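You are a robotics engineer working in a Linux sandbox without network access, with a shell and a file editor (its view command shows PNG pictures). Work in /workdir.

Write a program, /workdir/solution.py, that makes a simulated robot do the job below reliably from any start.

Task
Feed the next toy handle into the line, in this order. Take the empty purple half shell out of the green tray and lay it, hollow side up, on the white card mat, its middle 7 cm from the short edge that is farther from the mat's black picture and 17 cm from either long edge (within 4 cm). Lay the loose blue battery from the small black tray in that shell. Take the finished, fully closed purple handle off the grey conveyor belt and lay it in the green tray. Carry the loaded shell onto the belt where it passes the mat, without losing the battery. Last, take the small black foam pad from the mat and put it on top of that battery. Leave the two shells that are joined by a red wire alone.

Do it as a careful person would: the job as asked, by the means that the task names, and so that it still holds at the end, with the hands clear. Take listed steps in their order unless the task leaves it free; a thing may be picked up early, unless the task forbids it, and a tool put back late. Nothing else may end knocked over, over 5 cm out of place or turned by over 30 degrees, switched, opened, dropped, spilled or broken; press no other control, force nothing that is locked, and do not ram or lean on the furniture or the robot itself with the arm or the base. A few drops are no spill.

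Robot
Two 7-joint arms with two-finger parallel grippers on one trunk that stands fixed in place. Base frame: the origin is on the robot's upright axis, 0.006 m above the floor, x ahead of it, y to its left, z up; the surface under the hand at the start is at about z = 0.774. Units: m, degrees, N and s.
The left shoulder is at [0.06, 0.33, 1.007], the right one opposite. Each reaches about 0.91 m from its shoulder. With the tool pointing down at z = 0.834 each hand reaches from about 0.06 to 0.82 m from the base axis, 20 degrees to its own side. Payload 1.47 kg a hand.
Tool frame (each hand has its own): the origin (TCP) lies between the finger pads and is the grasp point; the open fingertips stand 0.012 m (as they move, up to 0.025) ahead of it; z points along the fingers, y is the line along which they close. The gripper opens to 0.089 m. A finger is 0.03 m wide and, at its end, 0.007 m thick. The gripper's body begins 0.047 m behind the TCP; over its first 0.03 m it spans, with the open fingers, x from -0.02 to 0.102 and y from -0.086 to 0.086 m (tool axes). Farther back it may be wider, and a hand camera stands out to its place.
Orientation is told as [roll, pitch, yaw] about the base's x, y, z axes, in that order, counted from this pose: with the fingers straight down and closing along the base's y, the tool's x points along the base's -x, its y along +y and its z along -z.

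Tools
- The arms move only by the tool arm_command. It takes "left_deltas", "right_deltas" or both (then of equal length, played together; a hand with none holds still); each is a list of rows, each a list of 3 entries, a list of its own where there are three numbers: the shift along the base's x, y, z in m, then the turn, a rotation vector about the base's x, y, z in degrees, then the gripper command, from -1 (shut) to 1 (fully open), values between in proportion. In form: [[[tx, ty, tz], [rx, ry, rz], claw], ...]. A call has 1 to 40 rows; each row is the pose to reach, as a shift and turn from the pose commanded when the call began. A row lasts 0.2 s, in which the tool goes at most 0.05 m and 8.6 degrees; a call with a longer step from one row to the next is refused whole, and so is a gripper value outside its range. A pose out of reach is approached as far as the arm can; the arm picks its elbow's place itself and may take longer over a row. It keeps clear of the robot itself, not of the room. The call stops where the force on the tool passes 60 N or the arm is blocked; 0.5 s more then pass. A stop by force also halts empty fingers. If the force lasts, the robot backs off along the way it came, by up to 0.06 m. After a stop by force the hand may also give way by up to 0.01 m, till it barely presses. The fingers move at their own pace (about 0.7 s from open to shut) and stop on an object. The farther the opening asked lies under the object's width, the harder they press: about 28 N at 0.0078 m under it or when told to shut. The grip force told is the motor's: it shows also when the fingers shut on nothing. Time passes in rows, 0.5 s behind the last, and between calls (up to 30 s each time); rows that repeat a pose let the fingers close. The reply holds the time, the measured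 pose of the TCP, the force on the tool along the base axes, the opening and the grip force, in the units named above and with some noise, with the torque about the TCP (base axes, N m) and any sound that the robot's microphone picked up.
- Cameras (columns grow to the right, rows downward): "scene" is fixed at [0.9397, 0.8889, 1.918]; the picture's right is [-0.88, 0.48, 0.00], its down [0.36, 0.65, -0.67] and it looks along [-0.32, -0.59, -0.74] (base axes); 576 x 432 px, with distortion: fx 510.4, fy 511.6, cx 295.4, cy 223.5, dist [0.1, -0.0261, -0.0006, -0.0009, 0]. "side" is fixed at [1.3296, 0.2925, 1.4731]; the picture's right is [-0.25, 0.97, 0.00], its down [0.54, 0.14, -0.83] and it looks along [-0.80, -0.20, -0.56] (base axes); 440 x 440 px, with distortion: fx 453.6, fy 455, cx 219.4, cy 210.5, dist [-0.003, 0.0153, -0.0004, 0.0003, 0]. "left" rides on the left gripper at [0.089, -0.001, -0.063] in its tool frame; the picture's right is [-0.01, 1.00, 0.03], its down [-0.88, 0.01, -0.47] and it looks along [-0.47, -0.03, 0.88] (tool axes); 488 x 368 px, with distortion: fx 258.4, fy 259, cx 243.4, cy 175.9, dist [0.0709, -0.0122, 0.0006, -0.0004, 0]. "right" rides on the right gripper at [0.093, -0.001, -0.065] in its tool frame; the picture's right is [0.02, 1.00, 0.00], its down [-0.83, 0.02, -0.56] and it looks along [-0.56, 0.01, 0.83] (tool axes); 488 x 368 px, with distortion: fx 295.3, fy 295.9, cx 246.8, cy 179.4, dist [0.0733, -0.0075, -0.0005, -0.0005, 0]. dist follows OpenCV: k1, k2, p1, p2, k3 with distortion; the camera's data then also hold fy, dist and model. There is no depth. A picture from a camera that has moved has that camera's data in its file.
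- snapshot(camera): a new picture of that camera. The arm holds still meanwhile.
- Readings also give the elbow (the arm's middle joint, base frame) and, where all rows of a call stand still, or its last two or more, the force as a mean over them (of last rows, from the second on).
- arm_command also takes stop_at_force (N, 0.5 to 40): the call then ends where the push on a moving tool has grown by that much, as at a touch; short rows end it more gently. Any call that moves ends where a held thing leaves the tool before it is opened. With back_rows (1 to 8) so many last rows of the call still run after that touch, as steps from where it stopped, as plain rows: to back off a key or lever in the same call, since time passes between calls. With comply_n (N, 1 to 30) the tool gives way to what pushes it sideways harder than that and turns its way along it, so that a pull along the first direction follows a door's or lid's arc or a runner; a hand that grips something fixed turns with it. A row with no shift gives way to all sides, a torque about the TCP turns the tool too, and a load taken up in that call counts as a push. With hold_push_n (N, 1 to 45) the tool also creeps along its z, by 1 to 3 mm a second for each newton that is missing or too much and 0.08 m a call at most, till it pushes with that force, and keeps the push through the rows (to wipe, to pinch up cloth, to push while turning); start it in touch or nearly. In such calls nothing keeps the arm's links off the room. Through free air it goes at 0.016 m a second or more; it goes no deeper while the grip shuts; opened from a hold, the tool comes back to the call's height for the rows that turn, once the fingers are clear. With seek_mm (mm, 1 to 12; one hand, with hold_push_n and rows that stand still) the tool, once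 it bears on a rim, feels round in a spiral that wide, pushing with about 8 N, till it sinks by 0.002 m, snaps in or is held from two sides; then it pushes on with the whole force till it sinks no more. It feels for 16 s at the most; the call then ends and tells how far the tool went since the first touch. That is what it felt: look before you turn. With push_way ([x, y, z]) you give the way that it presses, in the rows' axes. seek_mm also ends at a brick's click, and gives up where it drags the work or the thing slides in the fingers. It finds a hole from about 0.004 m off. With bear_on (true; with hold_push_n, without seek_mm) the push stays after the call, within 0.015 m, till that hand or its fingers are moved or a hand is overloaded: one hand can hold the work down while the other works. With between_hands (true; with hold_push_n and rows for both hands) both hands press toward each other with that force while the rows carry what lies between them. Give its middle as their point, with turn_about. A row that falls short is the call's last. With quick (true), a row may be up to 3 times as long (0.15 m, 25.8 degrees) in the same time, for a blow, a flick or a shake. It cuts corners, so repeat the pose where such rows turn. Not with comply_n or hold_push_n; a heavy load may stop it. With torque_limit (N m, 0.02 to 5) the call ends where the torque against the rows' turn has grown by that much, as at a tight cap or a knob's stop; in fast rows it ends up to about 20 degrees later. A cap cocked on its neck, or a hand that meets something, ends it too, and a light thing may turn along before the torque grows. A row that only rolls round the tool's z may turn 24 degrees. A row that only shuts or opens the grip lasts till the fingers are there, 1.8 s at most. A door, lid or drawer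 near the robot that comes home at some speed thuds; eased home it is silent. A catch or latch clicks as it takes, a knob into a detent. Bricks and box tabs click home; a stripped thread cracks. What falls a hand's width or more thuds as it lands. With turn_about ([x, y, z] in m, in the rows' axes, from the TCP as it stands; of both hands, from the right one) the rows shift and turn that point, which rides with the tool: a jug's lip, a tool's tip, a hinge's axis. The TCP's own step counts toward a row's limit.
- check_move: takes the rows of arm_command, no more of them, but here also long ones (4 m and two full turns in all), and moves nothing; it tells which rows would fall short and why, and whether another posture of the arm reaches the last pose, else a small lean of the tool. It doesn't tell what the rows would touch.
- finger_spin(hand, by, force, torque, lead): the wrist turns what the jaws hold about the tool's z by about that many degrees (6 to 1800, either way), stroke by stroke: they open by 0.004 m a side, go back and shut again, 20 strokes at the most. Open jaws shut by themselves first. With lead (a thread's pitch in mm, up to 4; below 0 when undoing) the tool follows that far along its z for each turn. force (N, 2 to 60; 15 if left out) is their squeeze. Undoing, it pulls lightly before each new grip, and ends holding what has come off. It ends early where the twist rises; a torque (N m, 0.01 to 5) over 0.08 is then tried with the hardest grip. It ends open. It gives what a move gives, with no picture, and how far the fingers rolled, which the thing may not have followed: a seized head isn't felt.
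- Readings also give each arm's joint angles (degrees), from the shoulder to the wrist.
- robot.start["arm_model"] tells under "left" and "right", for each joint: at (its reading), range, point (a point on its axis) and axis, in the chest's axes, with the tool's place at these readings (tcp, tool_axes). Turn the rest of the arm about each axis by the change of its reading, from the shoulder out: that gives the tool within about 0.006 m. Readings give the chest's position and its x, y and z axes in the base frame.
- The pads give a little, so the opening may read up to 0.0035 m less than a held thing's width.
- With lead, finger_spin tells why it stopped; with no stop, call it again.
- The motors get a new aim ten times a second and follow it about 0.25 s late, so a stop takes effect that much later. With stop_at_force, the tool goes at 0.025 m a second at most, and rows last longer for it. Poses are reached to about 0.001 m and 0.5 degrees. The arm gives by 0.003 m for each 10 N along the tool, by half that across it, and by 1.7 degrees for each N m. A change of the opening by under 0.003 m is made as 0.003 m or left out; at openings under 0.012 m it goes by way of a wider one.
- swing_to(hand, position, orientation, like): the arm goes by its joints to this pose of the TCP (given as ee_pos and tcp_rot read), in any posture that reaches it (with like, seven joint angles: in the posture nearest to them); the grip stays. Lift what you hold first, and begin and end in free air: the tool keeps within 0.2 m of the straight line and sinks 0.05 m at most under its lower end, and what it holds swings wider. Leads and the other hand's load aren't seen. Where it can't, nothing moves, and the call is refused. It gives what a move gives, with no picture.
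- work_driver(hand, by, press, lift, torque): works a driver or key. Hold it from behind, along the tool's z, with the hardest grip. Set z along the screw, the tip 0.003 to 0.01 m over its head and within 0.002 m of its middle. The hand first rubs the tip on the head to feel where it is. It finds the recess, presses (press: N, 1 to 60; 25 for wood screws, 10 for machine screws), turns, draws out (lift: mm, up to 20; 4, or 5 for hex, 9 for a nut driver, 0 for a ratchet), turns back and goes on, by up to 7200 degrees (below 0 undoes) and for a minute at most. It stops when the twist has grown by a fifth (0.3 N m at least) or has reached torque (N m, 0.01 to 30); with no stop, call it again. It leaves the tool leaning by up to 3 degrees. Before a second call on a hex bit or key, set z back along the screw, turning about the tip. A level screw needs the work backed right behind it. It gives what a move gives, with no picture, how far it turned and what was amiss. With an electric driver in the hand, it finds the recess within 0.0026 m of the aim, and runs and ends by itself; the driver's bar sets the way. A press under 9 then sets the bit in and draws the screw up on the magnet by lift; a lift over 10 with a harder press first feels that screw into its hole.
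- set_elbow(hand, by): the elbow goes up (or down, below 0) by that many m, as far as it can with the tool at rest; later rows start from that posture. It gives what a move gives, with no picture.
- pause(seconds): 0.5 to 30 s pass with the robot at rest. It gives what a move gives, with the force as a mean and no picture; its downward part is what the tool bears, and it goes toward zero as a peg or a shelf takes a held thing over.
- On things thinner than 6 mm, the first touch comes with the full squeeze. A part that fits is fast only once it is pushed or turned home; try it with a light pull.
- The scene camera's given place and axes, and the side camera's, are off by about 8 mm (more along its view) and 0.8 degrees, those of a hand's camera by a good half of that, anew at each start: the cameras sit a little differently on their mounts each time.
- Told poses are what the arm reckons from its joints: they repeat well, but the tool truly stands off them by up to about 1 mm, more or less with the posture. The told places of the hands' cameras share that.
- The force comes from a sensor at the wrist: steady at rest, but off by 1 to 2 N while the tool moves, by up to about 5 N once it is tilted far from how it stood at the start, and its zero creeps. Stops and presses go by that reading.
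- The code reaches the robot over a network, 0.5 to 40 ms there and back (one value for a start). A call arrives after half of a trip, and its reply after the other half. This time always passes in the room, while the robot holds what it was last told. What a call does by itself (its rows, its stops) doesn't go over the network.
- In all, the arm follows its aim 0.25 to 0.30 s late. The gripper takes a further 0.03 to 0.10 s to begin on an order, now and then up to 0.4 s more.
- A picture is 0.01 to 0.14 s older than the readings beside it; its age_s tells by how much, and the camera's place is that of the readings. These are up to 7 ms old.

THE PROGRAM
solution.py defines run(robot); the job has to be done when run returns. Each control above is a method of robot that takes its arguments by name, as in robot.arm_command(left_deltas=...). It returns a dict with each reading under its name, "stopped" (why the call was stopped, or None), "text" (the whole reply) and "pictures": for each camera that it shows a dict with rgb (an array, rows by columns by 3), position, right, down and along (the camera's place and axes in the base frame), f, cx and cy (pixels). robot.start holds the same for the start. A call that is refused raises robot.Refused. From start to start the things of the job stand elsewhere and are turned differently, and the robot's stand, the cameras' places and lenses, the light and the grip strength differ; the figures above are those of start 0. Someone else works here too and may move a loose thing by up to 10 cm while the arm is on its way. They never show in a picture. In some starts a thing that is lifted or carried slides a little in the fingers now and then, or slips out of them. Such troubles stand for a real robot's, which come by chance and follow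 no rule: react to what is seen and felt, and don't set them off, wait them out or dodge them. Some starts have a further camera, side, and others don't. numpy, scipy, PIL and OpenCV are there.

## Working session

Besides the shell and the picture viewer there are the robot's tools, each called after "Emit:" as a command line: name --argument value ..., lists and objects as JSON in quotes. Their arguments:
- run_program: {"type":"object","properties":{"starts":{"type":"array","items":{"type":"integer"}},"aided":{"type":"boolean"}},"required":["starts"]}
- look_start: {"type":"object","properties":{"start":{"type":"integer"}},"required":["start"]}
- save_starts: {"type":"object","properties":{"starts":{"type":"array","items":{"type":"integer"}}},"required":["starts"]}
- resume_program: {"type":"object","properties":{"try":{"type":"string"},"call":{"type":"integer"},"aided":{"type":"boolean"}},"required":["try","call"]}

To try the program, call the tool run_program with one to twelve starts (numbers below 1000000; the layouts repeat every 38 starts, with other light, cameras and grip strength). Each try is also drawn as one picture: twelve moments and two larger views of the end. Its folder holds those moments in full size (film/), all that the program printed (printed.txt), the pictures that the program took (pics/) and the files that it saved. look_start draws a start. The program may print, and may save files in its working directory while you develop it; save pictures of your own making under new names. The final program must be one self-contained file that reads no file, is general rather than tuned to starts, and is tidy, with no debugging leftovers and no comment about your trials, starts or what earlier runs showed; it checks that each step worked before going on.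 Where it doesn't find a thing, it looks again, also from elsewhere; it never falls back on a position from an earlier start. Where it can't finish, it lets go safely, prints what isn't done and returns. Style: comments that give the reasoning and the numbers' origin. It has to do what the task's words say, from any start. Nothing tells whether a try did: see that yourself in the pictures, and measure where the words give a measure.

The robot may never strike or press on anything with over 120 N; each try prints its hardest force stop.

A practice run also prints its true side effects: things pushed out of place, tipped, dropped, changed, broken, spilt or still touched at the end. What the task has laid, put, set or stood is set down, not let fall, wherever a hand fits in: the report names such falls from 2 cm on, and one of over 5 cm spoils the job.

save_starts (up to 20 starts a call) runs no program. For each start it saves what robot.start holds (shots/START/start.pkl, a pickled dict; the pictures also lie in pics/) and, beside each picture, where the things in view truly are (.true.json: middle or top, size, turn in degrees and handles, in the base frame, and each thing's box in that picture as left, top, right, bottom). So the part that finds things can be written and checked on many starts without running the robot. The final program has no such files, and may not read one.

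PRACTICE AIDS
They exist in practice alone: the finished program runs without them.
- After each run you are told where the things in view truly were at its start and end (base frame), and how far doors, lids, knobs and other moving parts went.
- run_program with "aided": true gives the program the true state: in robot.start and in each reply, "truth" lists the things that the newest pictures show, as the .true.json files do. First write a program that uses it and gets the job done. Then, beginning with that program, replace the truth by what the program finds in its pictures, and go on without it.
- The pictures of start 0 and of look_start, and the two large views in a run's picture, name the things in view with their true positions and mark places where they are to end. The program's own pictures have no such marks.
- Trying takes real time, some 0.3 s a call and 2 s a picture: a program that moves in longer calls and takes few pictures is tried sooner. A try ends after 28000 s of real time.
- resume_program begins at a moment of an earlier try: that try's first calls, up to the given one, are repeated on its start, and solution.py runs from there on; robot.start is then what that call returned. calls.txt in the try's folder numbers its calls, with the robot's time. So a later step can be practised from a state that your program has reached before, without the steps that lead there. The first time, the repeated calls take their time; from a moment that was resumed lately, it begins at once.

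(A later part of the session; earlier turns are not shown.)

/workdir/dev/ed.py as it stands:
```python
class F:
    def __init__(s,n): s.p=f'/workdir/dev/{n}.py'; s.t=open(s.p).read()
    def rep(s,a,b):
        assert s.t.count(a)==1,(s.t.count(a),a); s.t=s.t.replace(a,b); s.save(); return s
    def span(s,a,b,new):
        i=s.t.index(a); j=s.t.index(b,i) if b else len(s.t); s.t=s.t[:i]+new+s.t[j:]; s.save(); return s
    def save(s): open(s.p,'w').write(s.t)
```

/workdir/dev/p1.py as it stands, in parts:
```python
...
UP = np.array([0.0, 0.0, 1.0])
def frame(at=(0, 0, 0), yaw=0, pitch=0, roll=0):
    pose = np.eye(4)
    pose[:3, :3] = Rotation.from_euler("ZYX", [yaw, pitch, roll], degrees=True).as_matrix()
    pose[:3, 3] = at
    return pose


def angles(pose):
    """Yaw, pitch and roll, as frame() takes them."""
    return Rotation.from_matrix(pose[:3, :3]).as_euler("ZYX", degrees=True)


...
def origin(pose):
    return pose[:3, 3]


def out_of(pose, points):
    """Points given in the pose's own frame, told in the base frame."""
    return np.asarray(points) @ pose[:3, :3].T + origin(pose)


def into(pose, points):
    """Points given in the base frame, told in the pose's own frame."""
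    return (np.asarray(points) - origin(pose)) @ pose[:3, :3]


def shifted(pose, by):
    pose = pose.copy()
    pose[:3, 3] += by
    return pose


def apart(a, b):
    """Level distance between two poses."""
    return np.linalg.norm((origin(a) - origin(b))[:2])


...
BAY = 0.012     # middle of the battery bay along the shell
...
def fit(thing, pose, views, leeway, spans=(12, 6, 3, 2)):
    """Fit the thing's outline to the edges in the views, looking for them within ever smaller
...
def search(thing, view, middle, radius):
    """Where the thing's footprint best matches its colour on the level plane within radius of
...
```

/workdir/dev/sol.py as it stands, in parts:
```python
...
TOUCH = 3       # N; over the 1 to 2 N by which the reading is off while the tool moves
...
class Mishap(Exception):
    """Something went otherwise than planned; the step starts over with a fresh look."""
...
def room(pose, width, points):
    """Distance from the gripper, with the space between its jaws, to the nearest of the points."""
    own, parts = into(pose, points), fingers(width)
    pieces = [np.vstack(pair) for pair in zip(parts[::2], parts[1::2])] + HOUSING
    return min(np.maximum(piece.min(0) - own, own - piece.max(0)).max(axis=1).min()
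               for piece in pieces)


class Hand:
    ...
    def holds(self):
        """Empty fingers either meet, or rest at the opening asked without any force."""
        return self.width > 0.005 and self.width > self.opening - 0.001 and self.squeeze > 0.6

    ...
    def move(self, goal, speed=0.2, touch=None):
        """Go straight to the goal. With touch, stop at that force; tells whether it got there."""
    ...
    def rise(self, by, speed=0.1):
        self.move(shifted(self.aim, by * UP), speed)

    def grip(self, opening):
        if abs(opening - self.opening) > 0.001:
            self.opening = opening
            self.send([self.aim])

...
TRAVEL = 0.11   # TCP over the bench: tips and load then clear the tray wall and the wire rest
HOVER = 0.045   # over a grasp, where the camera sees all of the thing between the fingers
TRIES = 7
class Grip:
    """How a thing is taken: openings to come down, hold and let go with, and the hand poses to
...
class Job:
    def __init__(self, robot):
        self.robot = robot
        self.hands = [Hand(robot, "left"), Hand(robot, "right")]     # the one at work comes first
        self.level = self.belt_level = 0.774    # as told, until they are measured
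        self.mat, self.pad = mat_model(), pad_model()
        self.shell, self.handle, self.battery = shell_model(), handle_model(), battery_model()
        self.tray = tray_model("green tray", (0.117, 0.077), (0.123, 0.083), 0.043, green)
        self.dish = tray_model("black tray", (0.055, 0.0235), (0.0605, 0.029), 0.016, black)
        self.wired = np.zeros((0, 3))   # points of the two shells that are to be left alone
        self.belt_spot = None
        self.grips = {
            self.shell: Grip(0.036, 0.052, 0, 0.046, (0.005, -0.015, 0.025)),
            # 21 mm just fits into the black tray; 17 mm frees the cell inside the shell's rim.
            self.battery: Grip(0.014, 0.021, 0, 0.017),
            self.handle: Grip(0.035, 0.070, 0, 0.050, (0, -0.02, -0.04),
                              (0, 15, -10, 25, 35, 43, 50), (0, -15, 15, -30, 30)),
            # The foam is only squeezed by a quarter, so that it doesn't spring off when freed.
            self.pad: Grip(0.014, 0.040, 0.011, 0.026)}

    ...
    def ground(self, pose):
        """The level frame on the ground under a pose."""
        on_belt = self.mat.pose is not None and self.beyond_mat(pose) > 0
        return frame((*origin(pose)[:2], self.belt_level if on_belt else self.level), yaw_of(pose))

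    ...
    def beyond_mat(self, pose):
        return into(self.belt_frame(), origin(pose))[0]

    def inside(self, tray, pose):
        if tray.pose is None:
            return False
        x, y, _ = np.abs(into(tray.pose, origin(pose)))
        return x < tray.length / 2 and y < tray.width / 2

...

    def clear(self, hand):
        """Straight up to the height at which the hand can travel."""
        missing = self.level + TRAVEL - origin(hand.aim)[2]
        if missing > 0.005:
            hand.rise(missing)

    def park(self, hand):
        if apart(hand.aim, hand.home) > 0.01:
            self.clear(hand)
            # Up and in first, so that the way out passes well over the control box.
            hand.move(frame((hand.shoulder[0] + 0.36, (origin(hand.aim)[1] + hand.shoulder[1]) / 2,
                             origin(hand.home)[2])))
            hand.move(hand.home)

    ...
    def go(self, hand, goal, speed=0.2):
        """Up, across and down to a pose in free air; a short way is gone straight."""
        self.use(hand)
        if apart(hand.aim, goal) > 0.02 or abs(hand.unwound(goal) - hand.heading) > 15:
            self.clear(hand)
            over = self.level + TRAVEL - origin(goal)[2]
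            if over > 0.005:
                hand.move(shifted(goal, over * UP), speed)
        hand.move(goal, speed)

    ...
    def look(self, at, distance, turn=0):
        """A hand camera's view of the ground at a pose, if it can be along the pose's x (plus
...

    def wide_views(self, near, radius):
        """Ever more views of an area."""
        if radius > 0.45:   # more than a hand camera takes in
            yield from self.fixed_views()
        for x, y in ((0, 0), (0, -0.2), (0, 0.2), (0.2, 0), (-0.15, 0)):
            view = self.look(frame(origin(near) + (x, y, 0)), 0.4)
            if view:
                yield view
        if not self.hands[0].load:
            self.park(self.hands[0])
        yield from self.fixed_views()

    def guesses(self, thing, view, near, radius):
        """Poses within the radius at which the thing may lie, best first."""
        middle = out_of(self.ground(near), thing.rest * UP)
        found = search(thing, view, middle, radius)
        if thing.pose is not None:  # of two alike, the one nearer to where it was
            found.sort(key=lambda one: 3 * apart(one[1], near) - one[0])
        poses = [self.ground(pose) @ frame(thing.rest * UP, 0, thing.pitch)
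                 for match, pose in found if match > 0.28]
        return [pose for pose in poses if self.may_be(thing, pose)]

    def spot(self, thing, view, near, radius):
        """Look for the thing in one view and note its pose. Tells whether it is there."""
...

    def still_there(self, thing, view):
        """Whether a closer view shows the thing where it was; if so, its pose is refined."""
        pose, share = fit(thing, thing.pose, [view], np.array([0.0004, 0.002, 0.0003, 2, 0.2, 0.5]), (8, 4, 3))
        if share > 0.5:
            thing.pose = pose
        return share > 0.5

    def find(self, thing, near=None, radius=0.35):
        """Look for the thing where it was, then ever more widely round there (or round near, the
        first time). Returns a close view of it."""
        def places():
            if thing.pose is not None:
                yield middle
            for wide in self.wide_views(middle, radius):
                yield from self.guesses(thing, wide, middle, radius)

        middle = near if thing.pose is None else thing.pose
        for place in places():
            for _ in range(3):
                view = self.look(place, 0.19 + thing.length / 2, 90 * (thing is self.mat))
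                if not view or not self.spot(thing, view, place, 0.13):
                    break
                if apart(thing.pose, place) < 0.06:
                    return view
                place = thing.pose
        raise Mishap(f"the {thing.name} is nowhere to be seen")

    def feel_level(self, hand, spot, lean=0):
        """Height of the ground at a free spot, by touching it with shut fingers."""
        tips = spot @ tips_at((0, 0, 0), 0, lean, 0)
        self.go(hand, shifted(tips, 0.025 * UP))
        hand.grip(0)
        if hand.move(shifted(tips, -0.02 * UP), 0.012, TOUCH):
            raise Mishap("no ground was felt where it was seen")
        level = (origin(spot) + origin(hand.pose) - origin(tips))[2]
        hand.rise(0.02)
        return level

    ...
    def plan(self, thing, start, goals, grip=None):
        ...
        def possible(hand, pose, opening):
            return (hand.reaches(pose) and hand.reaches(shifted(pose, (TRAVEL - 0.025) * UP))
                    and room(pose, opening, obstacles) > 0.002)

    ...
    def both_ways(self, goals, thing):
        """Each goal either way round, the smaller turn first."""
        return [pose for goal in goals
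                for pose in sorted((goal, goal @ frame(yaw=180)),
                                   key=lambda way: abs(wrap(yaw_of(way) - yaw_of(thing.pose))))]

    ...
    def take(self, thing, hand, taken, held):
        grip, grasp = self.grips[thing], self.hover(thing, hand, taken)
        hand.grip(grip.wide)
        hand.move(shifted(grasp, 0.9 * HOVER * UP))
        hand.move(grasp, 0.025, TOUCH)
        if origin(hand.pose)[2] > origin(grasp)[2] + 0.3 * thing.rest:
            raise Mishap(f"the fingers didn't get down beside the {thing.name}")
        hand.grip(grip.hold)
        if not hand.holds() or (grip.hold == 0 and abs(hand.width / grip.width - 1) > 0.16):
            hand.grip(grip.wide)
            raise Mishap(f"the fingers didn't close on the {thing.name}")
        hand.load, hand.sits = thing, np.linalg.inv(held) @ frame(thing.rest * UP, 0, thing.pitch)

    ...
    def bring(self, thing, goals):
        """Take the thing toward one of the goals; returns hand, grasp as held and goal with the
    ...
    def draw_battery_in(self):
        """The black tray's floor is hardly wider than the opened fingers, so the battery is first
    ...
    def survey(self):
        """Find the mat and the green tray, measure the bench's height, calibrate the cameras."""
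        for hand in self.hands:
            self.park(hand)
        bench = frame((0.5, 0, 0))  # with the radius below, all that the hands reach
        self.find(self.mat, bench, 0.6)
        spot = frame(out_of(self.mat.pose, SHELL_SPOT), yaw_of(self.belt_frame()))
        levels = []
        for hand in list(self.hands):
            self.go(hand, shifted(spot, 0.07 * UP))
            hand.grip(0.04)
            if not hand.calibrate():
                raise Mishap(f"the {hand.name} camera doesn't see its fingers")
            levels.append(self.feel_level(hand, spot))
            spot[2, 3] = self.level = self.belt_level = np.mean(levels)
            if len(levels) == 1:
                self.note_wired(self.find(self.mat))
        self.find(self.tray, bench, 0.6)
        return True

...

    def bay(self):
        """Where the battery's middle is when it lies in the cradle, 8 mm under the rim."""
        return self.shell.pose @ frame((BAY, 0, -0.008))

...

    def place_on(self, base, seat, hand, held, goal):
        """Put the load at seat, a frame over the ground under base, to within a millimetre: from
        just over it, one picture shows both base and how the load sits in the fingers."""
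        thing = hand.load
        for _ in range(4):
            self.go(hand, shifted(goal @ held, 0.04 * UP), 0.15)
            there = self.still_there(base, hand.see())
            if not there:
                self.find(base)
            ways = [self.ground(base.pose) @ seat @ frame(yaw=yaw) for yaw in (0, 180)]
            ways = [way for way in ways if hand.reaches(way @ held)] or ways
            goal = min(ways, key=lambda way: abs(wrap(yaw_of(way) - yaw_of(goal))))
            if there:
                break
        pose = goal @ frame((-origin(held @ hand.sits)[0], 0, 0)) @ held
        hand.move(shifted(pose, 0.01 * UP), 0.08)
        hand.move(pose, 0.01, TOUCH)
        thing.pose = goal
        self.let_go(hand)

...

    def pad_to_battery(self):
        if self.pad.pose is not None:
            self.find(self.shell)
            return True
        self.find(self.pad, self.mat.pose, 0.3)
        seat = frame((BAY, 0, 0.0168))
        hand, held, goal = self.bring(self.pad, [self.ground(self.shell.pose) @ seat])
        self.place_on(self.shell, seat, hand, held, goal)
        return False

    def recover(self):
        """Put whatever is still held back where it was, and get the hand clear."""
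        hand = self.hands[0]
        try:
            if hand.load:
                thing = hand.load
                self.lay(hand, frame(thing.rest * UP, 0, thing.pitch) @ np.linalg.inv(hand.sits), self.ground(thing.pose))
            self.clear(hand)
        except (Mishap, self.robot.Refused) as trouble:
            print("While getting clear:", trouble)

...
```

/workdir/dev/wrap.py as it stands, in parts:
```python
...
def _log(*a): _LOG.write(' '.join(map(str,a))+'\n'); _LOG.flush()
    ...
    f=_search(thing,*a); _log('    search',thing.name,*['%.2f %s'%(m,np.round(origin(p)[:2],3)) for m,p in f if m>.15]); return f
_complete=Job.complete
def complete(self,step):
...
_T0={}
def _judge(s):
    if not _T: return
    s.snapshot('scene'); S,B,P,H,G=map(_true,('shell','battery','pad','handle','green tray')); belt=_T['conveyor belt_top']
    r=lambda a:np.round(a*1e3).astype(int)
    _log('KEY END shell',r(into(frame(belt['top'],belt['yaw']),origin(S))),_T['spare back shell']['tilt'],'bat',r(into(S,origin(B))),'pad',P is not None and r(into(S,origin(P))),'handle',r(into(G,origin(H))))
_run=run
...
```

View /workdir/tmp/a.png

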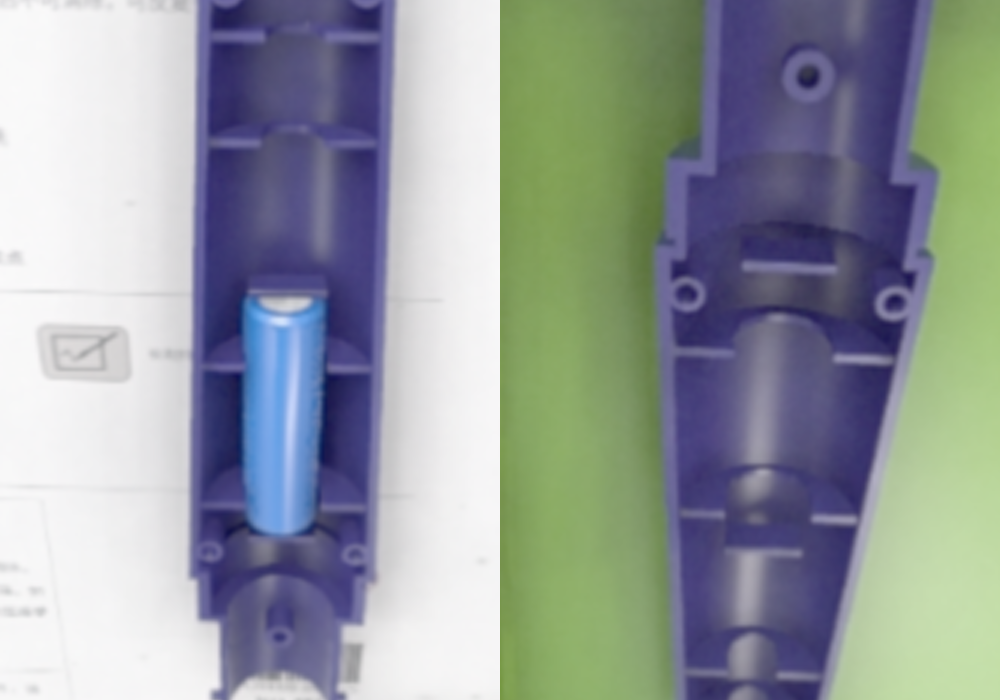

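```bash
cd /workdir/dev; python3 - <<'EOF'
from ed import F
p=F('p2')
p.rep('self.squeeze > 0.6','self.squeeze > 0.45')
p=F('p3')
p.rep('''HOVER = 0.045 ''','''CARRY = 0.07    # the same over mat and belt, where nothing stands higher than the hammer (0.034)
HOVER = 0.045 ''')
p.rep('''            # The foam is only squeezed by a quarter, so that it doesn't spring off when freed.
            self.pad: Grip(0.014, 0.040, 0.011, 0.026)}''','''            # The foam is squeezed just so far that the motor's force shows it is there.
            self.pad: Grip(0.014, 0.040, 0.008, 0.024)}''')
p.span('    def clear(self, hand):','    def park(','''    def clear(self, hand, height=TRAVEL):
        """Straight up to the height at which the hand can travel."""
        missing = self.level + height - origin(hand.aim)[2]
        if missing > 0.005:
            hand.rise(missing)

''')
p.span('''            self.clear(hand)
            over =''','''            if over > 0.005''','''            low = hand.load and all(self.beyond_mat(end) > 0 or self.inside(self.mat, end)
                                    or self.inside(self.dish, end) for end in (hand.aim, goal))
            height = CARRY if low else TRAVEL
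            self.clear(hand, height)
            over = self.level + height - origin(goal)[2]
''')
p.rep('''        found = search(thing, view, middle, radius)
''','''        found = (search_block(thing, [view], middle, radius) if thing is self.pad
                 else search(thing, view, middle, radius))
''')
p.rep('''    def still_there(self, thing, view):
        """Whether a closer view shows the thing where it was; if so, its pose is refined."""
''','''    def spot_pad(self, view, near, radius):
        """Like spot(). A second view, from the side, sorts out printed look-alikes."""
        views = [view, self.look(near, 0.2, 90) or view]
        middle = out_of(self.ground(near), self.pad.rest * UP)
        match, pose = search_block(self.pad, views, middle, radius)[0]
        if match > 0.33:
            self.pad.pose = pose
        return match > 0.33

    def still_there(self, thing, view):
        """Whether a closer view shows the thing where it was; if so, its pose is refined."""
        if thing is self.pad:
            match, pose = search_block(thing, [view], origin(thing.pose), 0.005)[0]
            return match > 0.2 and apart(pose, thing.pose) < 0.006
''')
p.span('    def find(self','    def feel_level','''    def find(self, thing, near=None, radius=0.35, turn=0):
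        """Look for the thing where it was, then ever more widely round there (or round near, the
        first time). Returns a close view of it."""
        def places():
            if thing.pose is not None:
                yield middle
            for wide in self.wide_views(middle, radius, min(0.25 + thing.length, 0.4)):
                yield from self.guesses(thing, wide, middle, radius)

        middle = near if thing.pose is None else thing.pose
        for place in places():
            for _ in range(3):
                view = self.look(place, 0.19 + thing.length / 2, turn)
                if not view or not (self.spot_pad(view, place, 0.13) if thing is self.pad
                                    else self.spot(thing, view, place, 0.13)):
                    break
                if apart(thing.pose, place) < 0.06:
                    return view
                place = thing.pose
        raise Mishap(f"the {thing.name} is nowhere to be seen")

''')
p.rep('def wide_views(self, near, radius):','def wide_views(self, near, radius, distance):')
p.rep('view = self.look(frame(origin(near) + (x, y, 0)), 0.4)','view = self.look(frame(origin(near) + (x, y, 0)), distance)')
p.rep('self.find(self.mat, bench, 0.6)','self.find(self.mat, bench, 0.6, 90)').rep('self.find(self.mat))','self.find(self.mat, turn=90))')
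p.rep('room(pose, opening, obstacles) > 0.002','room(pose, opening, obstacles) > 0.0015')
p.span('''        hand.move(grasp, 0.025, TOUCH)
        if origin''','''        hand.grip(grip.hold)
        if not hand.holds()''','''        if not hand.move(grasp, 0.025, TOUCH):
            hand.rise(0.002)    # it may lie on something; the opening will tell
''')
p.span('    def bay(self):','    def place_on(','''    def battery_in_shell(self):
        """Look at the shell from the side, so that a battery that lies too high isn't mistaken for
        one that lies too far along. Returns the battery's pose in the shell's frame, or None."""
        view = self.find(self.shell, turn=90)
        match, pose = search(self.battery, view, origin(self.shell.pose) - 0.005 * UP, 0.08)[0]
        along, across, _ = into(self.shell.pose, origin(pose))
        pose, share = fit(self.battery, self.shell.pose @ frame((along, 0, -0.006)), [view],
                          np.array([0.004, 0.0003, 0.005, 0.3, 8, 0.1]))
        if match < 0.28 or abs(across) > 0.012 or share < 0.55:
            return None
        self.battery.pose = pose
        return np.linalg.inv(self.shell.pose) @ pose

    def settle_battery(self, lies):
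        """The battery lies with one end up on a stop of the bay. Shut fingers sweep along just over
        the rim and push that end till it drops in, under their reach."""
        side = -np.sign(angles(lies)[1])
        start, end = (self.ground(self.shell.pose) @ frame((along, 0, 0), 90) for along in
                      (origin(lies)[0] + side * 0.04, BAY + side * 0.027))
        plan = self.plan(self.shell, start, [end], Grip(0, 0, 0, 0, leans=(0,), height=0.021))
        if not plan:
            raise Mishap("no hand can get at the battery")
        hand, tips, _, _ = plan
        self.go(hand, shifted(start @ tips, 0.02 * UP))
        hand.grip(0)
        if hand.move(start @ tips, 0.025, TOUCH):
            hand.move(end @ tips, 0.01, TOUCH)
        hand.rise(0.02, 0.04)

    def battery_to_shell(self):
        if self.battery.pose is not None and not self.inside(self.dish, self.battery.pose):
            lies = self.battery_in_shell()
            if lies is not None:
                if abs(angles(lies)[1]) > 5 and not self.settled:
                    self.settled = True
                    self.settle_battery(lies)
                    return False
                return True
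        between = frame((origin(self.shell.pose) + origin(self.tray.pose)) / 2)
        view = self.find(self.battery, between, 0.4)
        self.spot(self.dish, view, self.battery.pose, 0.06)
        # The fingers don't fit into the cradle: they stop at the height of the rim, 18.5 mm, and
        # the battery settles the last centimetre.
        seat = frame((BAY, 0, 0.0158))
        goals = [self.ground(self.shell.pose) @ seat]
        plan = self.plan(self.battery, self.ground(self.battery.pose), self.both_ways(goals, self.battery))
        if self.inside(self.dish, self.battery.pose) and (not plan or (
                abs(angles(plan[1])[1]) > 1 and abs(into(self.dish.pose, origin(self.battery.pose))[1]) > 0.003)):
            self.draw_battery_in()
        else:
            self.settled = False
            self.place_on(self.shell, seat, *self.bring(self.battery, goals))
        return False

''')
p.rep('''        pose = goal @ frame((-origin(held @ hand.sits)[0], 0, 0)) @ held
''','''        slid = origin(held @ hand.sits)[0]
        # Under 1.5 mm, the picture is less sure than the grasp was.
        pose = goal @ frame((-slid * (abs(slid) > 0.0015), 0, 0)) @ held
''')
p.span('    def pad_to_battery(self):','    def recover(','''    def pad_on_shell(self):
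        """Look at the shell; returns the pad's pose in the shell's frame if it lies on it."""
        view = self.find(self.shell, turn=90)
        seat = self.shell.pose @ frame((BAY, 0, self.pad.rest))
        guesses = [seat] + [pose for _, pose in search_block(self.pad, [view], origin(seat), 0.08)]
        for guess in guesses:
            pose, share = fit(self.pad, guess, [view], np.array([0.005, 0.003, 0.0005, 8, 1, 3]), (8, 4, 2))
            if share > 0.7 and self.inside(self.shell, pose):
                self.pad.pose = pose
                return np.linalg.inv(self.shell.pose) @ pose
        return None

    def pad_to_battery(self):
        lies = None if self.pad.pose is None else self.pad_on_shell()
        if lies is None:
            self.find(self.pad, self.mat.pose @ frame((0.1, 0, 0)), 0.25)
        elif abs(origin(lies)[0] - BAY) < 0.012 and abs(origin(lies)[1]) < 0.006:
            return True
        # The pad would roll on the round cell. A little off the middle, its edge bears on a rib.
        seat = frame((BAY + 0.003, 0.0018, 0.0173))
        self.place_on(self.shell, seat, *self.bring(self.pad, [self.ground(self.shell.pose) @ seat]))
        return False

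''')
p.rep('''        self.belt_spot = None
''','''        self.belt_spot = None
        self.settled = False
''')
w=F('wrap')
w.rep('''_complete=Job.complete''','''_search_block=search_block
def search_block(thing,*a):
    f=_search_block(thing,*a); _log('    block',len(a[0]),*['%.2f %s'%(m,np.round(origin(p)[:2],3)) for m,p in f if m>.15]); return f
_complete=Job.complete''')
w.rep("def _judge(s):\n    if not _T: return","""def _spy_result(n):
    f=getattr(Job,n)
    def g(self):
        r=f(self); _log('    LIES',n,r is not None and (np.round(origin(r)*1e3,1),np.round(angles(r),1))); return r
    setattr(Job,n,g)
for _n in ('battery_in_shell','pad_on_shell'): _spy_result(_n)
def _judge(s):
    if not _T: return""")
w.rep("'pad',P is not None and r(into(S,origin(P))),","_T['spare battery']['tilt'],'pad',P is not None and r(into(S,origin(P))),_T.get('foam pad',{}).get('tilt'),")
EOF
./mk wrap
```

```text
1102 dev/sol.py
```

Emit:
run_program --starts '[1000,1001,1002,1003,1004,1005]' --aided true

```text
start 1000: the program ran to its end; ended at 291 s after 192 calls; force stops 0; side effects: none; picture: runs/018_start1000/film.png
truly, at the start (base frame, m): spare back shell middle [0.411, -0.355, 0.797], turned 87.0 degrees; card mat top [0.384, 0.241, 0.789], turned -89.0 degrees; spare battery middle [0.384, -0.059, 0.797], turned 85.0 degrees; finished handle number eleven middle [0.73, 0.081, 0.804], turned -78.0 degrees; shell tray top [0.429, -0.297, 0.789], turned 87.0 degrees; conveyor belt top [0.709, 0.193, 0.787], turned -90.0 degrees; foam pad middle [0.428, 0.334, 0.795]; shell tray middle [0.429, -0.297, 0.81], turned 87.0 degrees; wire tool rest middle [0.421, -0.155, 0.814], turned -88.0 degrees; start button middle [0.406, -0.46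, 0.855], slid to -0.0 (shut 0.0, open 0.004); toy handle number one plus button middle [0.382, 0.166, 0.811], slid to -0.0 (shut 0.0, open 0.001); toy handle number one mode button middle [0.395, 0.167, 0.811], slid to -0.0 (shut 0.0, open 0.001); toy handle number one minus button middle [0.369, 0.165, 0.81], slid to -0.0 (shut 0.0, open 0.001); toy handle number one power button middle [0.41, 0.168, 0.812], slid to -0.0 (shut 0.0, open 0.001); front shell middle [0.388, 0.167, 0.801], turned -86.0 degrees; battery lead middle [0.365, 0.188, 0.799]
truly, at the end (base frame, m): spare back shell middle [0.71, 0.199, 0.794], turned 2.0 degrees; card mat top [0.384, 0.241, 0.789], turned -89.0 degrees; spare battery middle [0.709, 0.211, 0.796], turned -178.0 degrees; finished handle number eleven middle [0.434, -0.298, 0.807], turned -107.0 degrees; shell tray top [0.429, -0.297, 0.789], turned 87.0 degrees; conveyor belt top [0.709, 0.193, 0.787], turned -90.0 degrees; foam pad middle [0.707, 0.213, 0.809]; main switch middle [0.404, -0.655, 0.86], turned to 45.0 degrees (shut -45.0, open 45.0); direction switch middle [0.405, -0.605, 0.86], turned to -30.0 degrees (shut -30.0, open 30.0); speed dial middle [0.405, -0.555, 0.86], turned to 0.0 degrees (shut -90.0, open 90.0); crumpled wad of tape middle [0.257, 0.514, 0.84], turned -18.0 degrees; round parts dish middle [0.393, 0.756, 0.846], turned -90.0 degrees; foam tray middle [0.396, 0.633, 0.813], turned -87.0 degrees; stop button middle [0.405, -0.5, 0.855], slid to -0.0 (shut 0.0, open 0.004); reset button middle [0.456, -0.535, 0.855], slid to -0.0 (shut 0.0, open 0.004); start button middle [0.406, -0.46, 0.855], slid to -0.0 (shut 0.0, open 0.004)
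truly, parts that move: start button slides from 0 (shut) to 4 (open) mm: -0 at the start, -0 to -0 on the way, -0 at the end; toy handle number one plus button slides from 0 (shut) to 1 (open) mm: -0 at the start, -0 to -0 on the way, -0 at the end; toy handle number one mode button slides from 0 (shut) to 1 (open) mm: -0 at the start, -0 to -0 on the way, -0 at the end; toy handle number one minus button slides from 0 (shut) to 1 (open) mm: -0 at the start, -0 to -0 on the way, -0 at the end; toy handle number one power button slides from 0 (shut) to 1 (open) mm: -0 at the start, -0 to -0 on the way, -0 at the end; stop button slides from 0 (shut) to 4 (open) mm: -0 at the start, -0 to -0 on the way, -0 at the end; reset button slides from 0 (shut) to 4 (open) mm: -0 at the start, -0 to -0 on the way, -0 at the end; main switch turns from -45 (shut) to 45 (open) degrees: 45 at the start, 45 to 45 on the way, 45 at the end
All steps are done.

start 1001: the program ran to its end; ended at 269 s after 173 calls; force stops 0; side effects: none; picture: runs/018_start1001/film.png
truly, at the start (base frame, m): spare back shell middle [0.289, -0.279, 0.791], turned -82.0 degrees; card mat top [0.4, 0.229, 0.783], turned -91.0 degrees; spare battery middle [0.372, -0.077, 0.791], turned -75.0 degrees; finished handle number eleven middle [0.725, 0.063, 0.798], turned -45.0 degrees; shell tray top [0.283, -0.339, 0.783], turned -82.0 degrees; conveyor belt top [0.722, 0.166, 0.781], turned -93.0 degrees; foam pad middle [0.448, 0.319, 0.789]; toy handle number one power button middle [0.423, 0.155, 0.806], slid to -0.0 (shut 0.0, open 0.001); toy handle number one mode button middle [0.407, 0.154, 0.805], slid to -0.0 (shut 0.0, open 0.001); toy handle number one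 plus button middle [0.394, 0.154, 0.805], slid to -0.0 (shut 0.0, open 0.001); toy handle number one minus button middle [0.381, 0.153, 0.804], slid to -0.0 (shut 0.0, open 0.001); front shell middle [0.4, 0.154, 0.795], turned -88.0 degrees; battery middle [0.417, 0.199, 0.794], turned -84.0 degrees; toy handle number one middle [0.405, 0.198, 0.791], turned -84.0 degrees; battery lead middle [0.378, 0.176, 0.793]; wire tool rest middle [0.428, -0.178, 0.808], turned -89.0 degrees
truly, at the end (base frame, m): spare back shell middle [0.723, 0.222, 0.788], turned -1.0 degrees; card mat top [0.4, 0.229, 0.783], turned -91.0 degrees; spare battery middle [0.722, 0.232, 0.79], turned -1.0 degrees; finished handle number eleven middle [0.287, -0.348, 0.801], turned 126.0 degrees; shell tray top [0.283, -0.339, 0.783], turned -82.0 degrees; conveyor belt top [0.722, 0.166, 0.781], turned -93.0 degrees; foam pad middle [0.72, 0.237, 0.802]; main switch middle [0.38, -0.667, 0.854], turned to 45.0 degrees (shut -45.0, open 45.0); direction switch middle [0.383, -0.617, 0.854], turned to -30.0 degrees (shut -30.0, open 30.0); speed dial middle [0.385, -0.568, 0.854], turned to 0.0 degrees (shut -90.0, open 90.0); emergency stop knob middle [0.431, -0.665, 0.865], slid to 0.0 (shut 0.0, open 0.008); crumpled wad of tape middle [0.285, 0.507, 0.834], turned -21.0 degrees; stop button middle [0.388, -0.513, 0.849], slid to -0.0 (shut 0.0, open 0.004); reset button middle [0.437, -0.55, 0.849], slid to -0.0 (shut 0.0, open 0.004); round parts dish middle [0.431, 0.742, 0.84], turned -93.0 degrees; start button middle [0.39, -0.473, 0.849], slid to -0.0 (shut 0.0, open 0.004)
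truly, parts that move: toy handle number one power button slides from 0 (shut) to 1 (open) mm: -0 at the start, -0 to -0 on the way, -0 at the end; toy handle number one mode button slides from 0 (shut) to 1 (open) mm: -0 at the start, -0 to -0 on the way, -0 at the end; toy handle number one plus button slides from 0 (shut) to 1 (open) mm: -0 at the start, -0 to -0 on the way, -0 at the end; toy handle number one minus button slides from 0 (shut) to 1 (open) mm: -0 at the start, -0 to -0 on the way, -0 at the end; start button slides from 0 (shut) to 4 (open) mm: -0 at the start, -0 to -0 on the way, -0 at the end; stop button slides from 0 (shut) to 4 (open) mm: -0 at the start, -0 to -0 on the way, -0 at the end; reset button slides from 0 (shut) to 4 (open) mm: -0 at the start, -0 to -0 on the way, -0 at the end; main switch turns from -45 (shut) to 45 (open) degrees: 45 at the start, 45 to 45 on the way, 45 at the end
All steps are done.

start 1002: the program ran to its end; ended at 315 s after 215 calls; force stops 0; side effects: none; picture: runs/018_start1002/film.png
truly, at the start (base frame, m): spare back shell middle [0.449, -0.33, 0.794], turned 102.0 degrees; card mat top [0.366, 0.272, 0.786], turned -83.0 degrees; spare battery middle [0.393, -0.035, 0.793], turned 94.0 degrees; finished handle number eleven middle [0.722, 0.161, 0.8], turned -67.0 degrees; shell tray top [0.451, -0.269, 0.786], turned 102.0 degrees; conveyor belt top [0.694, 0.253, 0.783], turned -85.0 degrees; foam pad middle [0.401, 0.368, 0.791]; shell tray middle [0.451, -0.269, 0.807], turned 102.0 degrees; toy handle number one power button middle [0.398, 0.201, 0.809], slid to -0.0 (shut 0.0, open 0.001); wire tool rest middle [0.436, -0.119, 0.811], turned -80.0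 degrees; toy handle number one mode button middle [0.383, 0.199, 0.808], slid to -0.0 (shut 0.0, open 0.001); toy handle number one plus button middle [0.37, 0.197, 0.808], slid to -0.0 (shut 0.0, open 0.001); toy handle number one minus button middle [0.357, 0.194, 0.807], slid to -0.0 (shut 0.0, open 0.001); front shell middle [0.376, 0.198, 0.797], turned -80.0 degrees; battery middle [0.387, 0.244, 0.797], turned -76.0 degrees; battery lead middle [0.351, 0.216, 0.796]
truly, at the end (base frame, m): spare back shell middle [0.691, 0.258, 0.791], turned -173.0 degrees; card mat top [0.366, 0.272, 0.786], turned -83.0 degrees; spare battery middle [0.693, 0.248, 0.792], turned -173.0 degrees; finished handle number eleven middle [0.453, -0.279, 0.803], turned -92.0 degrees; shell tray top [0.451, -0.269, 0.786], turned 102.0 degrees; conveyor belt top [0.694, 0.253, 0.783], turned -85.0 degrees; foam pad middle [0.695, 0.243, 0.805]; crumpled wad of tape middle [0.215, 0.532, 0.837], turned -13.0 degrees; round parts dish middle [0.328, 0.784, 0.843], turned -85.0 degrees; foam tray middle [0.342, 0.663, 0.81], turned -82.0 degrees; main switch middle [0.466, -0.619, 0.857], turned to 45.0 degrees (shut -45.0, open 45.0); direction switch middle [0.462, -0.569, 0.857], turned to -30.0 degrees (shut -30.0, open 30.0); speed dial middle [0.458, -0.519, 0.857], turned to 0.0 degrees (shut -90.0, open 90.0); emergency stop knob middle [0.517, -0.61, 0.868], slid to 0.0 (shut 0.0, open 0.008); flat strip of tape middle [0.218, 0.504, 0.786], turned -100.0 degrees; stop button middle [0.453, -0.464, 0.852], slid to -0.0 (shut 0.0, open 0.004)
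truly, parts that move: toy handle number one power button slides from 0 (shut) to 1 (open) mm: -0 at the start, -0 to -0 on the way, -0 at the end; toy handle number one mode button slides from 0 (shut) to 1 (open) mm: -0 at the start, -0 to -0 on the way, -0 at the end; toy handle number one plus button slides from 0 (shut) to 1 (open) mm: -0 at the start, -0 to -0 on the way, -0 at the end; toy handle number one minus button slides from 0 (shut) to 1 (open) mm: -0 at the start, -0 to -0 on the way, -0 at the end; start button slides from 0 (shut) to 4 (open) mm: -0 at the start, -0 to -0 on the way, -0 at the end; stop button slides from 0 (shut) to 4 (open) mm: -0 at the start, -0 to -0 on the way, -0 at the end; reset button slides from 0 (shut) to 4 (open) mm: -0 at the start, -0 to -0 on the way, -0 at the end; main switch turns from -45 (shut) to 45 (open) degrees: 45 at the start, 45 to 45 on the way, 45 at the end
All steps are done.

start 1003: the program ran to its end; ended at 310 s after 197 calls; force stops 0; side effects: none; picture: runs/018_start1003/film.png
truly, at the start (base frame, m): spare back shell middle [0.467, -0.269, 0.788], turned -87.0 degrees; card mat top [0.467, 0.219, 0.78], turned -82.0 degrees; spare battery middle [0.506, -0.078, 0.787], turned 121.0 degrees; finished handle number eleven middle [0.826, 0.122, 0.794], turned -71.0 degrees; shell tray top [0.456, -0.328, 0.78], turned -87.0 degrees; conveyor belt top [0.795, 0.21, 0.777], turned -84.0 degrees; foam pad middle [0.5, 0.317, 0.786]; toy handle number one minus button middle [0.46, 0.142, 0.801], slid to -0.0 (shut 0.0, open 0.001); toy handle number one plus button middle [0.473, 0.144, 0.802], slid to -0.0 (shut 0.0, open 0.001); toy handle number one mode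 button middle [0.486, 0.147, 0.802], slid to -0.0 (shut 0.0, open 0.001); toy handle number one power button middle [0.501, 0.15, 0.803], slid to -0.0 (shut 0.0, open 0.001); front shell middle [0.479, 0.146, 0.791], turned -79.0 degrees; battery lead middle [0.454, 0.164, 0.79]; battery middle [0.489, 0.193, 0.791], turned -75.0 degrees; toy handle number one middle [0.477, 0.19, 0.787], turned -75.0 degrees; shell tray middle [0.456, -0.328, 0.801], turned -87.0 degrees
truly, at the end (base frame, m): spare back shell middle [0.733, 0.307, 0.785], turned 8.0 degrees; card mat top [0.467, 0.219, 0.78], turned -82.0 degrees; spare battery middle [0.732, 0.317, 0.787], turned -173.0 degrees; finished handle number eleven middle [0.461, -0.33, 0.797], turned -101.0 degrees; shell tray top [0.456, -0.328, 0.78], turned -87.0 degrees; conveyor belt top [0.795, 0.21, 0.777], turned -84.0 degrees; foam pad middle [0.728, 0.322, 0.799]; round parts dish middle [0.415, 0.731, 0.837], turned -84.0 degrees; crumpled wad of tape middle [0.308, 0.475, 0.831], turned -12.0 degrees; foam tray middle [0.432, 0.61, 0.804], turned -81.0 degrees; foam tray middle [0.393, 0.858, 0.804], turned -81.0 degrees; front shell middle [0.389, 0.91, 0.817], turned -78.0 degrees; speed dial middle [0.581, -0.569, 0.851], turned to 0.0 degrees (shut -90.0, open 90.0); toy handle number four middle [0.385, 0.909, 0.799], turned -78.0 degrees; stop button middle [0.575, -0.514, 0.846], slid to -0.0 (shut 0.0, open 0.004); start button middle [0.571, -0.474, 0.846], slid to -0.0 (shut 0.0, open 0.004)
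truly, parts that move: toy handle number one minus button slides from 0 (shut) to 1 (open) mm: -0 at the start, -0 to -0 on the way, -0 at the end; toy handle number one plus button slides from 0 (shut) to 1 (open) mm: -0 at the start, -0 to -0 on the way, -0 at the end; toy handle number one mode button slides from 0 (shut) to 1 (open) mm: -0 at the start, -0 to -0 on the way, -0 at the end; toy handle number one power button slides from 0 (shut) to 1 (open) mm: -0 at the start, -0 to -0 on the way, -0 at the end; start button slides from 0 (shut) to 4 (open) mm: -0 at the start, -0 to -0 on the way, -0 at the end; stop button slides from 0 (shut) to 4 (open) mm: -0 at the start, -0 to -0 on the way, -0 at the end; direction switch turns from -30 (shut) to 30 (open) degrees: -30 at the start, -30 to -30 on the way, -30 at the end; speed dial turns from -90 (shut) to 90 (open) degrees: 0 at the start, 0 to 0 on the way, 0 at the end
Trying again: the fingers didn't close on the pad
All steps are done.

start 1004: the program ran to its end; ended at 259 s after 169 calls; force stops 0; side effects: none; picture: runs/018_start1004/film.png
truly, at the start (base frame, m): spare back shell middle [0.349, -0.279, 0.791], turned -78.0 degrees; card mat top [0.404, 0.238, 0.784], turned -87.0 degrees; spare battery middle [0.395, -0.069, 0.791], turned 108.0 degrees; finished handle number eleven middle [0.743, 0.111, 0.798], turned -45.0 degrees; shell tray top [0.347, -0.339, 0.784], turned -78.0 degrees; conveyor belt top [0.731, 0.201, 0.781], turned -88.0 degrees; foam pad middle [0.445, 0.332, 0.789]; wire tool rest middle [0.452, -0.163, 0.809], turned -78.0 degrees; toy handle number one minus button middle [0.391, 0.161, 0.805], slid to -0.0 (shut 0.0, open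 0.001); toy handle number one plus button middle [0.405, 0.163, 0.805], slid to -0.0 (shut 0.0, open 0.001); toy handle number one mode button middle [0.418, 0.164, 0.806], slid to -0.0 (shut 0.0, open 0.001); toy handle number one power button middle [0.433, 0.166, 0.806], slid to -0.0 (shut 0.0, open 0.001); front shell middle [0.411, 0.164, 0.795], turned -84.0 degrees; small parts tray middle [0.426, -0.07, 0.791], turned -88.0 degrees; battery lead middle [0.387, 0.184, 0.793]; battery middle [0.424, 0.21, 0.795], turned -80.0 degrees
truly, at the end (base frame, m): spare back shell middle [0.727, 0.209, 0.788], turned 3.0 degrees; card mat top [0.404, 0.238, 0.784], turned -87.0 degrees; spare battery middle [0.727, 0.22, 0.79], turned -177.0 degrees; finished handle number eleven middle [0.351, -0.346, 0.801], turned -106.0 degrees; shell tray top [0.347, -0.339, 0.784], turned -78.0 degrees; conveyor belt top [0.731, 0.201, 0.781], turned -88.0 degrees; foam pad middle [0.725, 0.224, 0.803]; crumpled wad of tape middle [0.268, 0.506, 0.835], turned -16.0 degrees; round parts dish middle [0.395, 0.752, 0.84], turned -88.0 degrees; main switch middle [0.456, -0.657, 0.855], turned to 45.0 degrees (shut -45.0, open 45.0); direction switch middle [0.454, -0.607, 0.855], turned to -30.0 degrees (shut -30.0, open 30.0); speed dial middle [0.453, -0.557, 0.855], turned to 0.0 degrees (shut -90.0, open 90.0); foam tray middle [0.402, 0.63, 0.807], turned -85.0 degrees; emergency stop knob middle [0.506, -0.65, 0.865], slid to 0.0 (shut 0.0, open 0.008); stop button middle [0.451, -0.502, 0.85], slid to -0.0 (shut 0.0, open 0.004); flat strip of tape middle [0.27, 0.478, 0.784], turned -103.0 degrees
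truly, parts that move: toy handle number one minus button slides from 0 (shut) to 1 (open) mm: -0 at the start, -0 to -0 on the way, -0 at the end; toy handle number one plus button slides from 0 (shut) to 1 (open) mm: -0 at the start, -0 to -0 on the way, -0 at the end; toy handle number one mode button slides from 0 (shut) to 1 (open) mm: -0 at the start, -0 to -0 on the way, -0 at the end; toy handle number one power button slides from 0 (shut) to 1 (open) mm: -0 at the start, -0 to -0 on the way, -0 at the end; start button slides from 0 (shut) to 4 (open) mm: -0 at the start, -0 to -0 on the way, -0 at the end; stop button slides from 0 (shut) to 4 (open) mm: -0 at the start, -0 to -0 on the way, -0 at the end; main switch turns from -45 (shut) to 45 (open) degrees: 45 at the start, 45 to 45 on the way, 45 at the end; direction switch turns from -30 (shut) to 30 (open) degrees: -30 at the start, -30 to -30 on the way, -30 at the end
All steps are done.

start 1005: the program ran to its end; ended at 223 s after 154 calls; force stops 0; side effects: none; picture: runs/018_start1005/film.png
truly, at the start (base frame, m): spare back shell middle [0.357, -0.384, 0.78], turned 89.0 degrees; card mat top [0.401, 0.212, 0.772], turned -91.0 degrees; spare battery middle [0.382, -0.093, 0.78], turned -91.0 degrees; finished handle number eleven middle [0.744, 0.065, 0.787], turned -48.0 degrees; shell tray top [0.373, -0.326, 0.773], turned 89.0 degrees; conveyor belt top [0.723, 0.151, 0.77], turned -93.0 degrees; foam pad middle [0.448, 0.303, 0.778]; start button middle [0.394, -0.489, 0.838], slid to -0.0 (shut 0.0, open 0.004); stop button middle [0.392, -0.529, 0.838], slid to -0.0 (shut 0.0, open 0.004); reset button middle [0.442, -0.567, 0.838], slid to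 -0.0 (shut 0.0, open 0.004); shell tray middle [0.373, -0.326, 0.793], turned 89.0 degrees; toy handle number one power button middle [0.424, 0.138, 0.795], slid to -0.0 (shut 0.0, open 0.001); toy handle number one mode button middle [0.409, 0.138, 0.795], slid to -0.0 (shut 0.0, open 0.001); toy handle number one plus button middle [0.395, 0.137, 0.794], slid to -0.0 (shut 0.0, open 0.001); toy handle number one minus button middle [0.382, 0.137, 0.794], slid to -0.0 (shut 0.0, open 0.001); speed dial middle [0.39, -0.584, 0.844], turned to 0.0 degrees (shut -90.0, open 90.0)
truly, at the end (base frame, m): spare back shell middle [0.4, 0.023, 0.78], turned 89.0 degrees; card mat top [0.401, 0.212, 0.772], turned -91.0 degrees; spare battery middle [0.382, -0.104, 0.78], turned -91.0 degrees; finished handle number eleven middle [0.744, 0.065, 0.787], turned -48.0 degrees; shell tray top [0.373, -0.326, 0.773], turned 89.0 degrees; conveyor belt top [0.723, 0.151, 0.77], turned -93.0 degrees; foam pad middle [0.448, 0.303, 0.778]; direction switch middle [0.387, -0.634, 0.844], turned to -30.0 degrees (shut -30.0, open 30.0); main switch middle [0.385, -0.684, 0.844], turned to 45.0 degrees (shut -45.0, open 45.0); speed dial middle [0.39, -0.584, 0.844], turned to 0.0 degrees (shut -90.0, open 90.0); emergency stop knob middle [0.436, -0.681, 0.854], slid to 0.0 (shut 0.0, open 0.008); stop button middle [0.392, -0.529, 0.838], slid to -0.0 (shut 0.0, open 0.004); crumpled wad of tape middle [0.285, 0.49, 0.824], turned -21.0 degrees; round parts dish middle [0.43, 0.725, 0.829], turned -93.0 degrees; reset button middle [0.442, -0.567, 0.838], slid to -0.0 (shut 0.0, open 0.004); start button middle [0.394, -0.489, 0.838], slid to -0.0 (shut 0.0, open 0.004)
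truly, parts that move: start button slides from 0 (shut) to 4 (open) mm: -0 at the start, -0 to -0 on the way, -0 at the end; stop button slides from 0 (shut) to 4 (open) mm: -0 at the start, -0 to -0 on the way, -0 at the end; reset button slides from 0 (shut) to 4 (open) mm: -0 at the start, -0 to -0 on the way, -0 at the end; toy handle number one power button slides from 0 (shut) to 1 (open) mm: -0 at the start, -0 to -0 on the way, -0 at the end; toy handle number one mode button slides from 0 (shut) to 1 (open) mm: -0 at the start, -0 to -0 on the way, -0 at the end; toy handle number one plus button slides from 0 (shut) to 1 (open) mm: -0 at the start, -0 to -0 on the way, -0 at the end; toy handle number one minus button slides from 0 (shut) to 1 (open) mm: -0 at the start, -0 to -0 on the way, -0 at the end; speed dial turns from -90 (shut) to 90 (open) degrees: 0 at the start, 0 to 0 on the way, 0 at the end
Not done: lay the battery in the shell; lay the finished handle in the green tray; carry the loaded shell onto the belt; put the foam pad on the battery
```

```bash
cd /workdir; dev/key; grep -h LIES runs/018*/log.txt | sed 's/array//g'
```

```text
== 018_start1000: survey:T@66 shell_to_:T@113 battery_t:T@168 handle_to:T@204 shell_to_:T@249 pad_to_ba:T@285 <lambda>:T@291 
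281:KEY END shell [-6  1 16] 2 bat [12  1 -7] 130 pad [14  3  6] None handle [ -2   0 -25]
== 018_start1001: survey:T@64 shell_to_:T@119 battery_t:T@145 handle_to:T@178 shell_to_:T@227 pad_to_ba:T@263 <lambda>:T@269 
250:KEY END shell [-56  -2  16] 2 bat [10  1 -7] 0 pad [15  3  5] None handle [  6  -8 -25]
== 018_start1002: survey:T@61 shell_to_:T@108 battery_t:T@149 handle_to:T@219 shell_to_:T@273 pad_to_ba:T@309 <lambda>:T@314 
352:KEY END shell [-6 -3 17] 2 bat [11  1 -8] 0 pad [16  2  5] None handle [  3   9 -26]
== 018_start1003: survey:T@63 shell_to_:T@110 battery_t:T@152 handle_to:T@192 shell_to_:T@243 pad_to_ba:T@304 <lambda>:T@309 
238:KEY PRINT Trying again: the fingers didn't close on the pad
289:KEY END shell [-103  -52   17] 2 bat [10  0 -7] 0 pad [16  3  5] None handle [  2  -1 -26]
== 018_start1004: survey:T@62 shell_to_:T@109 battery_t:T@134 handle_to:T@173 shell_to_:T@218 pad_to_ba:T@254 <lambda>:T@259 
245:KEY END shell [-8 -4 16] 2 bat [11 -1 -7] 23 pad [15  1  6] None handle [  0  -6 -25]
== 018_start1005: survey:T@63 shell_to_:T@109 battery_t:F@216 <lambda>:T@222 
217:KEY PRINT Not done: lay the battery in the shell; lay the finished handle in the green tray; carry the loaded shell onto the belt; put the foam pad on the battery
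219:KEY END shell [ 145 -315   19] 2 bat [ 16 127  -9] 90 pad [ -43 -281  -11] None handle [-362 -395  -28]
    LIES battery_in_shell (([10.9, -0.1, -9.2]), ([-0. ,  0.1,  0. ]))
    LIES battery_in_shell (([11.2, -0.1, -9.9]), ([ 0. ,  0.5, -0. ]))
    LIES battery_in_shell (([11.2, -0.2, -7.4]), ([0. , 2.6, 0. ]))
    LIES pad_on_shell (([14.2,  1.5,  5.1]), ([-1.8,  0.1,  0.8]))
    LIES battery_in_shell (([ 9.9, -0.1, -8.4]), ([0. , 2.3, 0. ]))
    LIES battery_in_shell (([ 9.5,  0.1, -7.5]), ([ 0.1,  1.6, -0. ]))
    LIES battery_in_shell (([ 9.1, -0.3, -9.3]), ([-0. ,  2.9,  0. ]))
    LIES pad_on_shell (([14.1,  2. ,  5.1]), ([-0.9,  0.1,  1.6]))
    LIES battery_in_shell (([10.3, -0.1, -7.3]), ([0. , 1.4, 0. ]))
    LIES battery_in_shell (([10.5,  0.1, -7.8]), ([ 0. ,  2.4, -0. ]))
    LIES battery_in_shell (([10.2,  0. , -6.3]), ([ 0.1,  2.8, -0. ]))
    LIES pad_on_shell (([15.2,  0.9,  5.1]), ([ 0.8,  0.2, -1.8]))
    LIES battery_in_shell (([11.2,  0. , -6.9]), ([ 0. ,  2.8, -0. ]))
    LIES battery_in_shell (([10. , -0.1, -6.8]), ([0. , 2.4, 0. ]))
    LIES battery_in_shell (([  9. ,  -0.3, -10.7]), ([-0.1,  4.9, -0. ]))
    LIES pad_on_shell False
    LIES pad_on_shell (([15.1,  1.7,  5.1]), ([-0.3,  0.2,  2.1]))
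    LIES battery_in_shell (([11.2,  0.1, -9.1]), ([ 0. ,  0.5, -0. ]))
    LIES battery_in_shell (([11.3,  0. , -8.2]), ([-0. ,  0.9, -0. ]))
    LIES battery_in_shell (([ 10.7,  -0.2, -11.1]), ([-0. ,  3.3, -0. ]))
    LIES pad_on_shell (([14.7,  0.5,  5. ]), ([ 2.1,  0.1, -0.3]))
```

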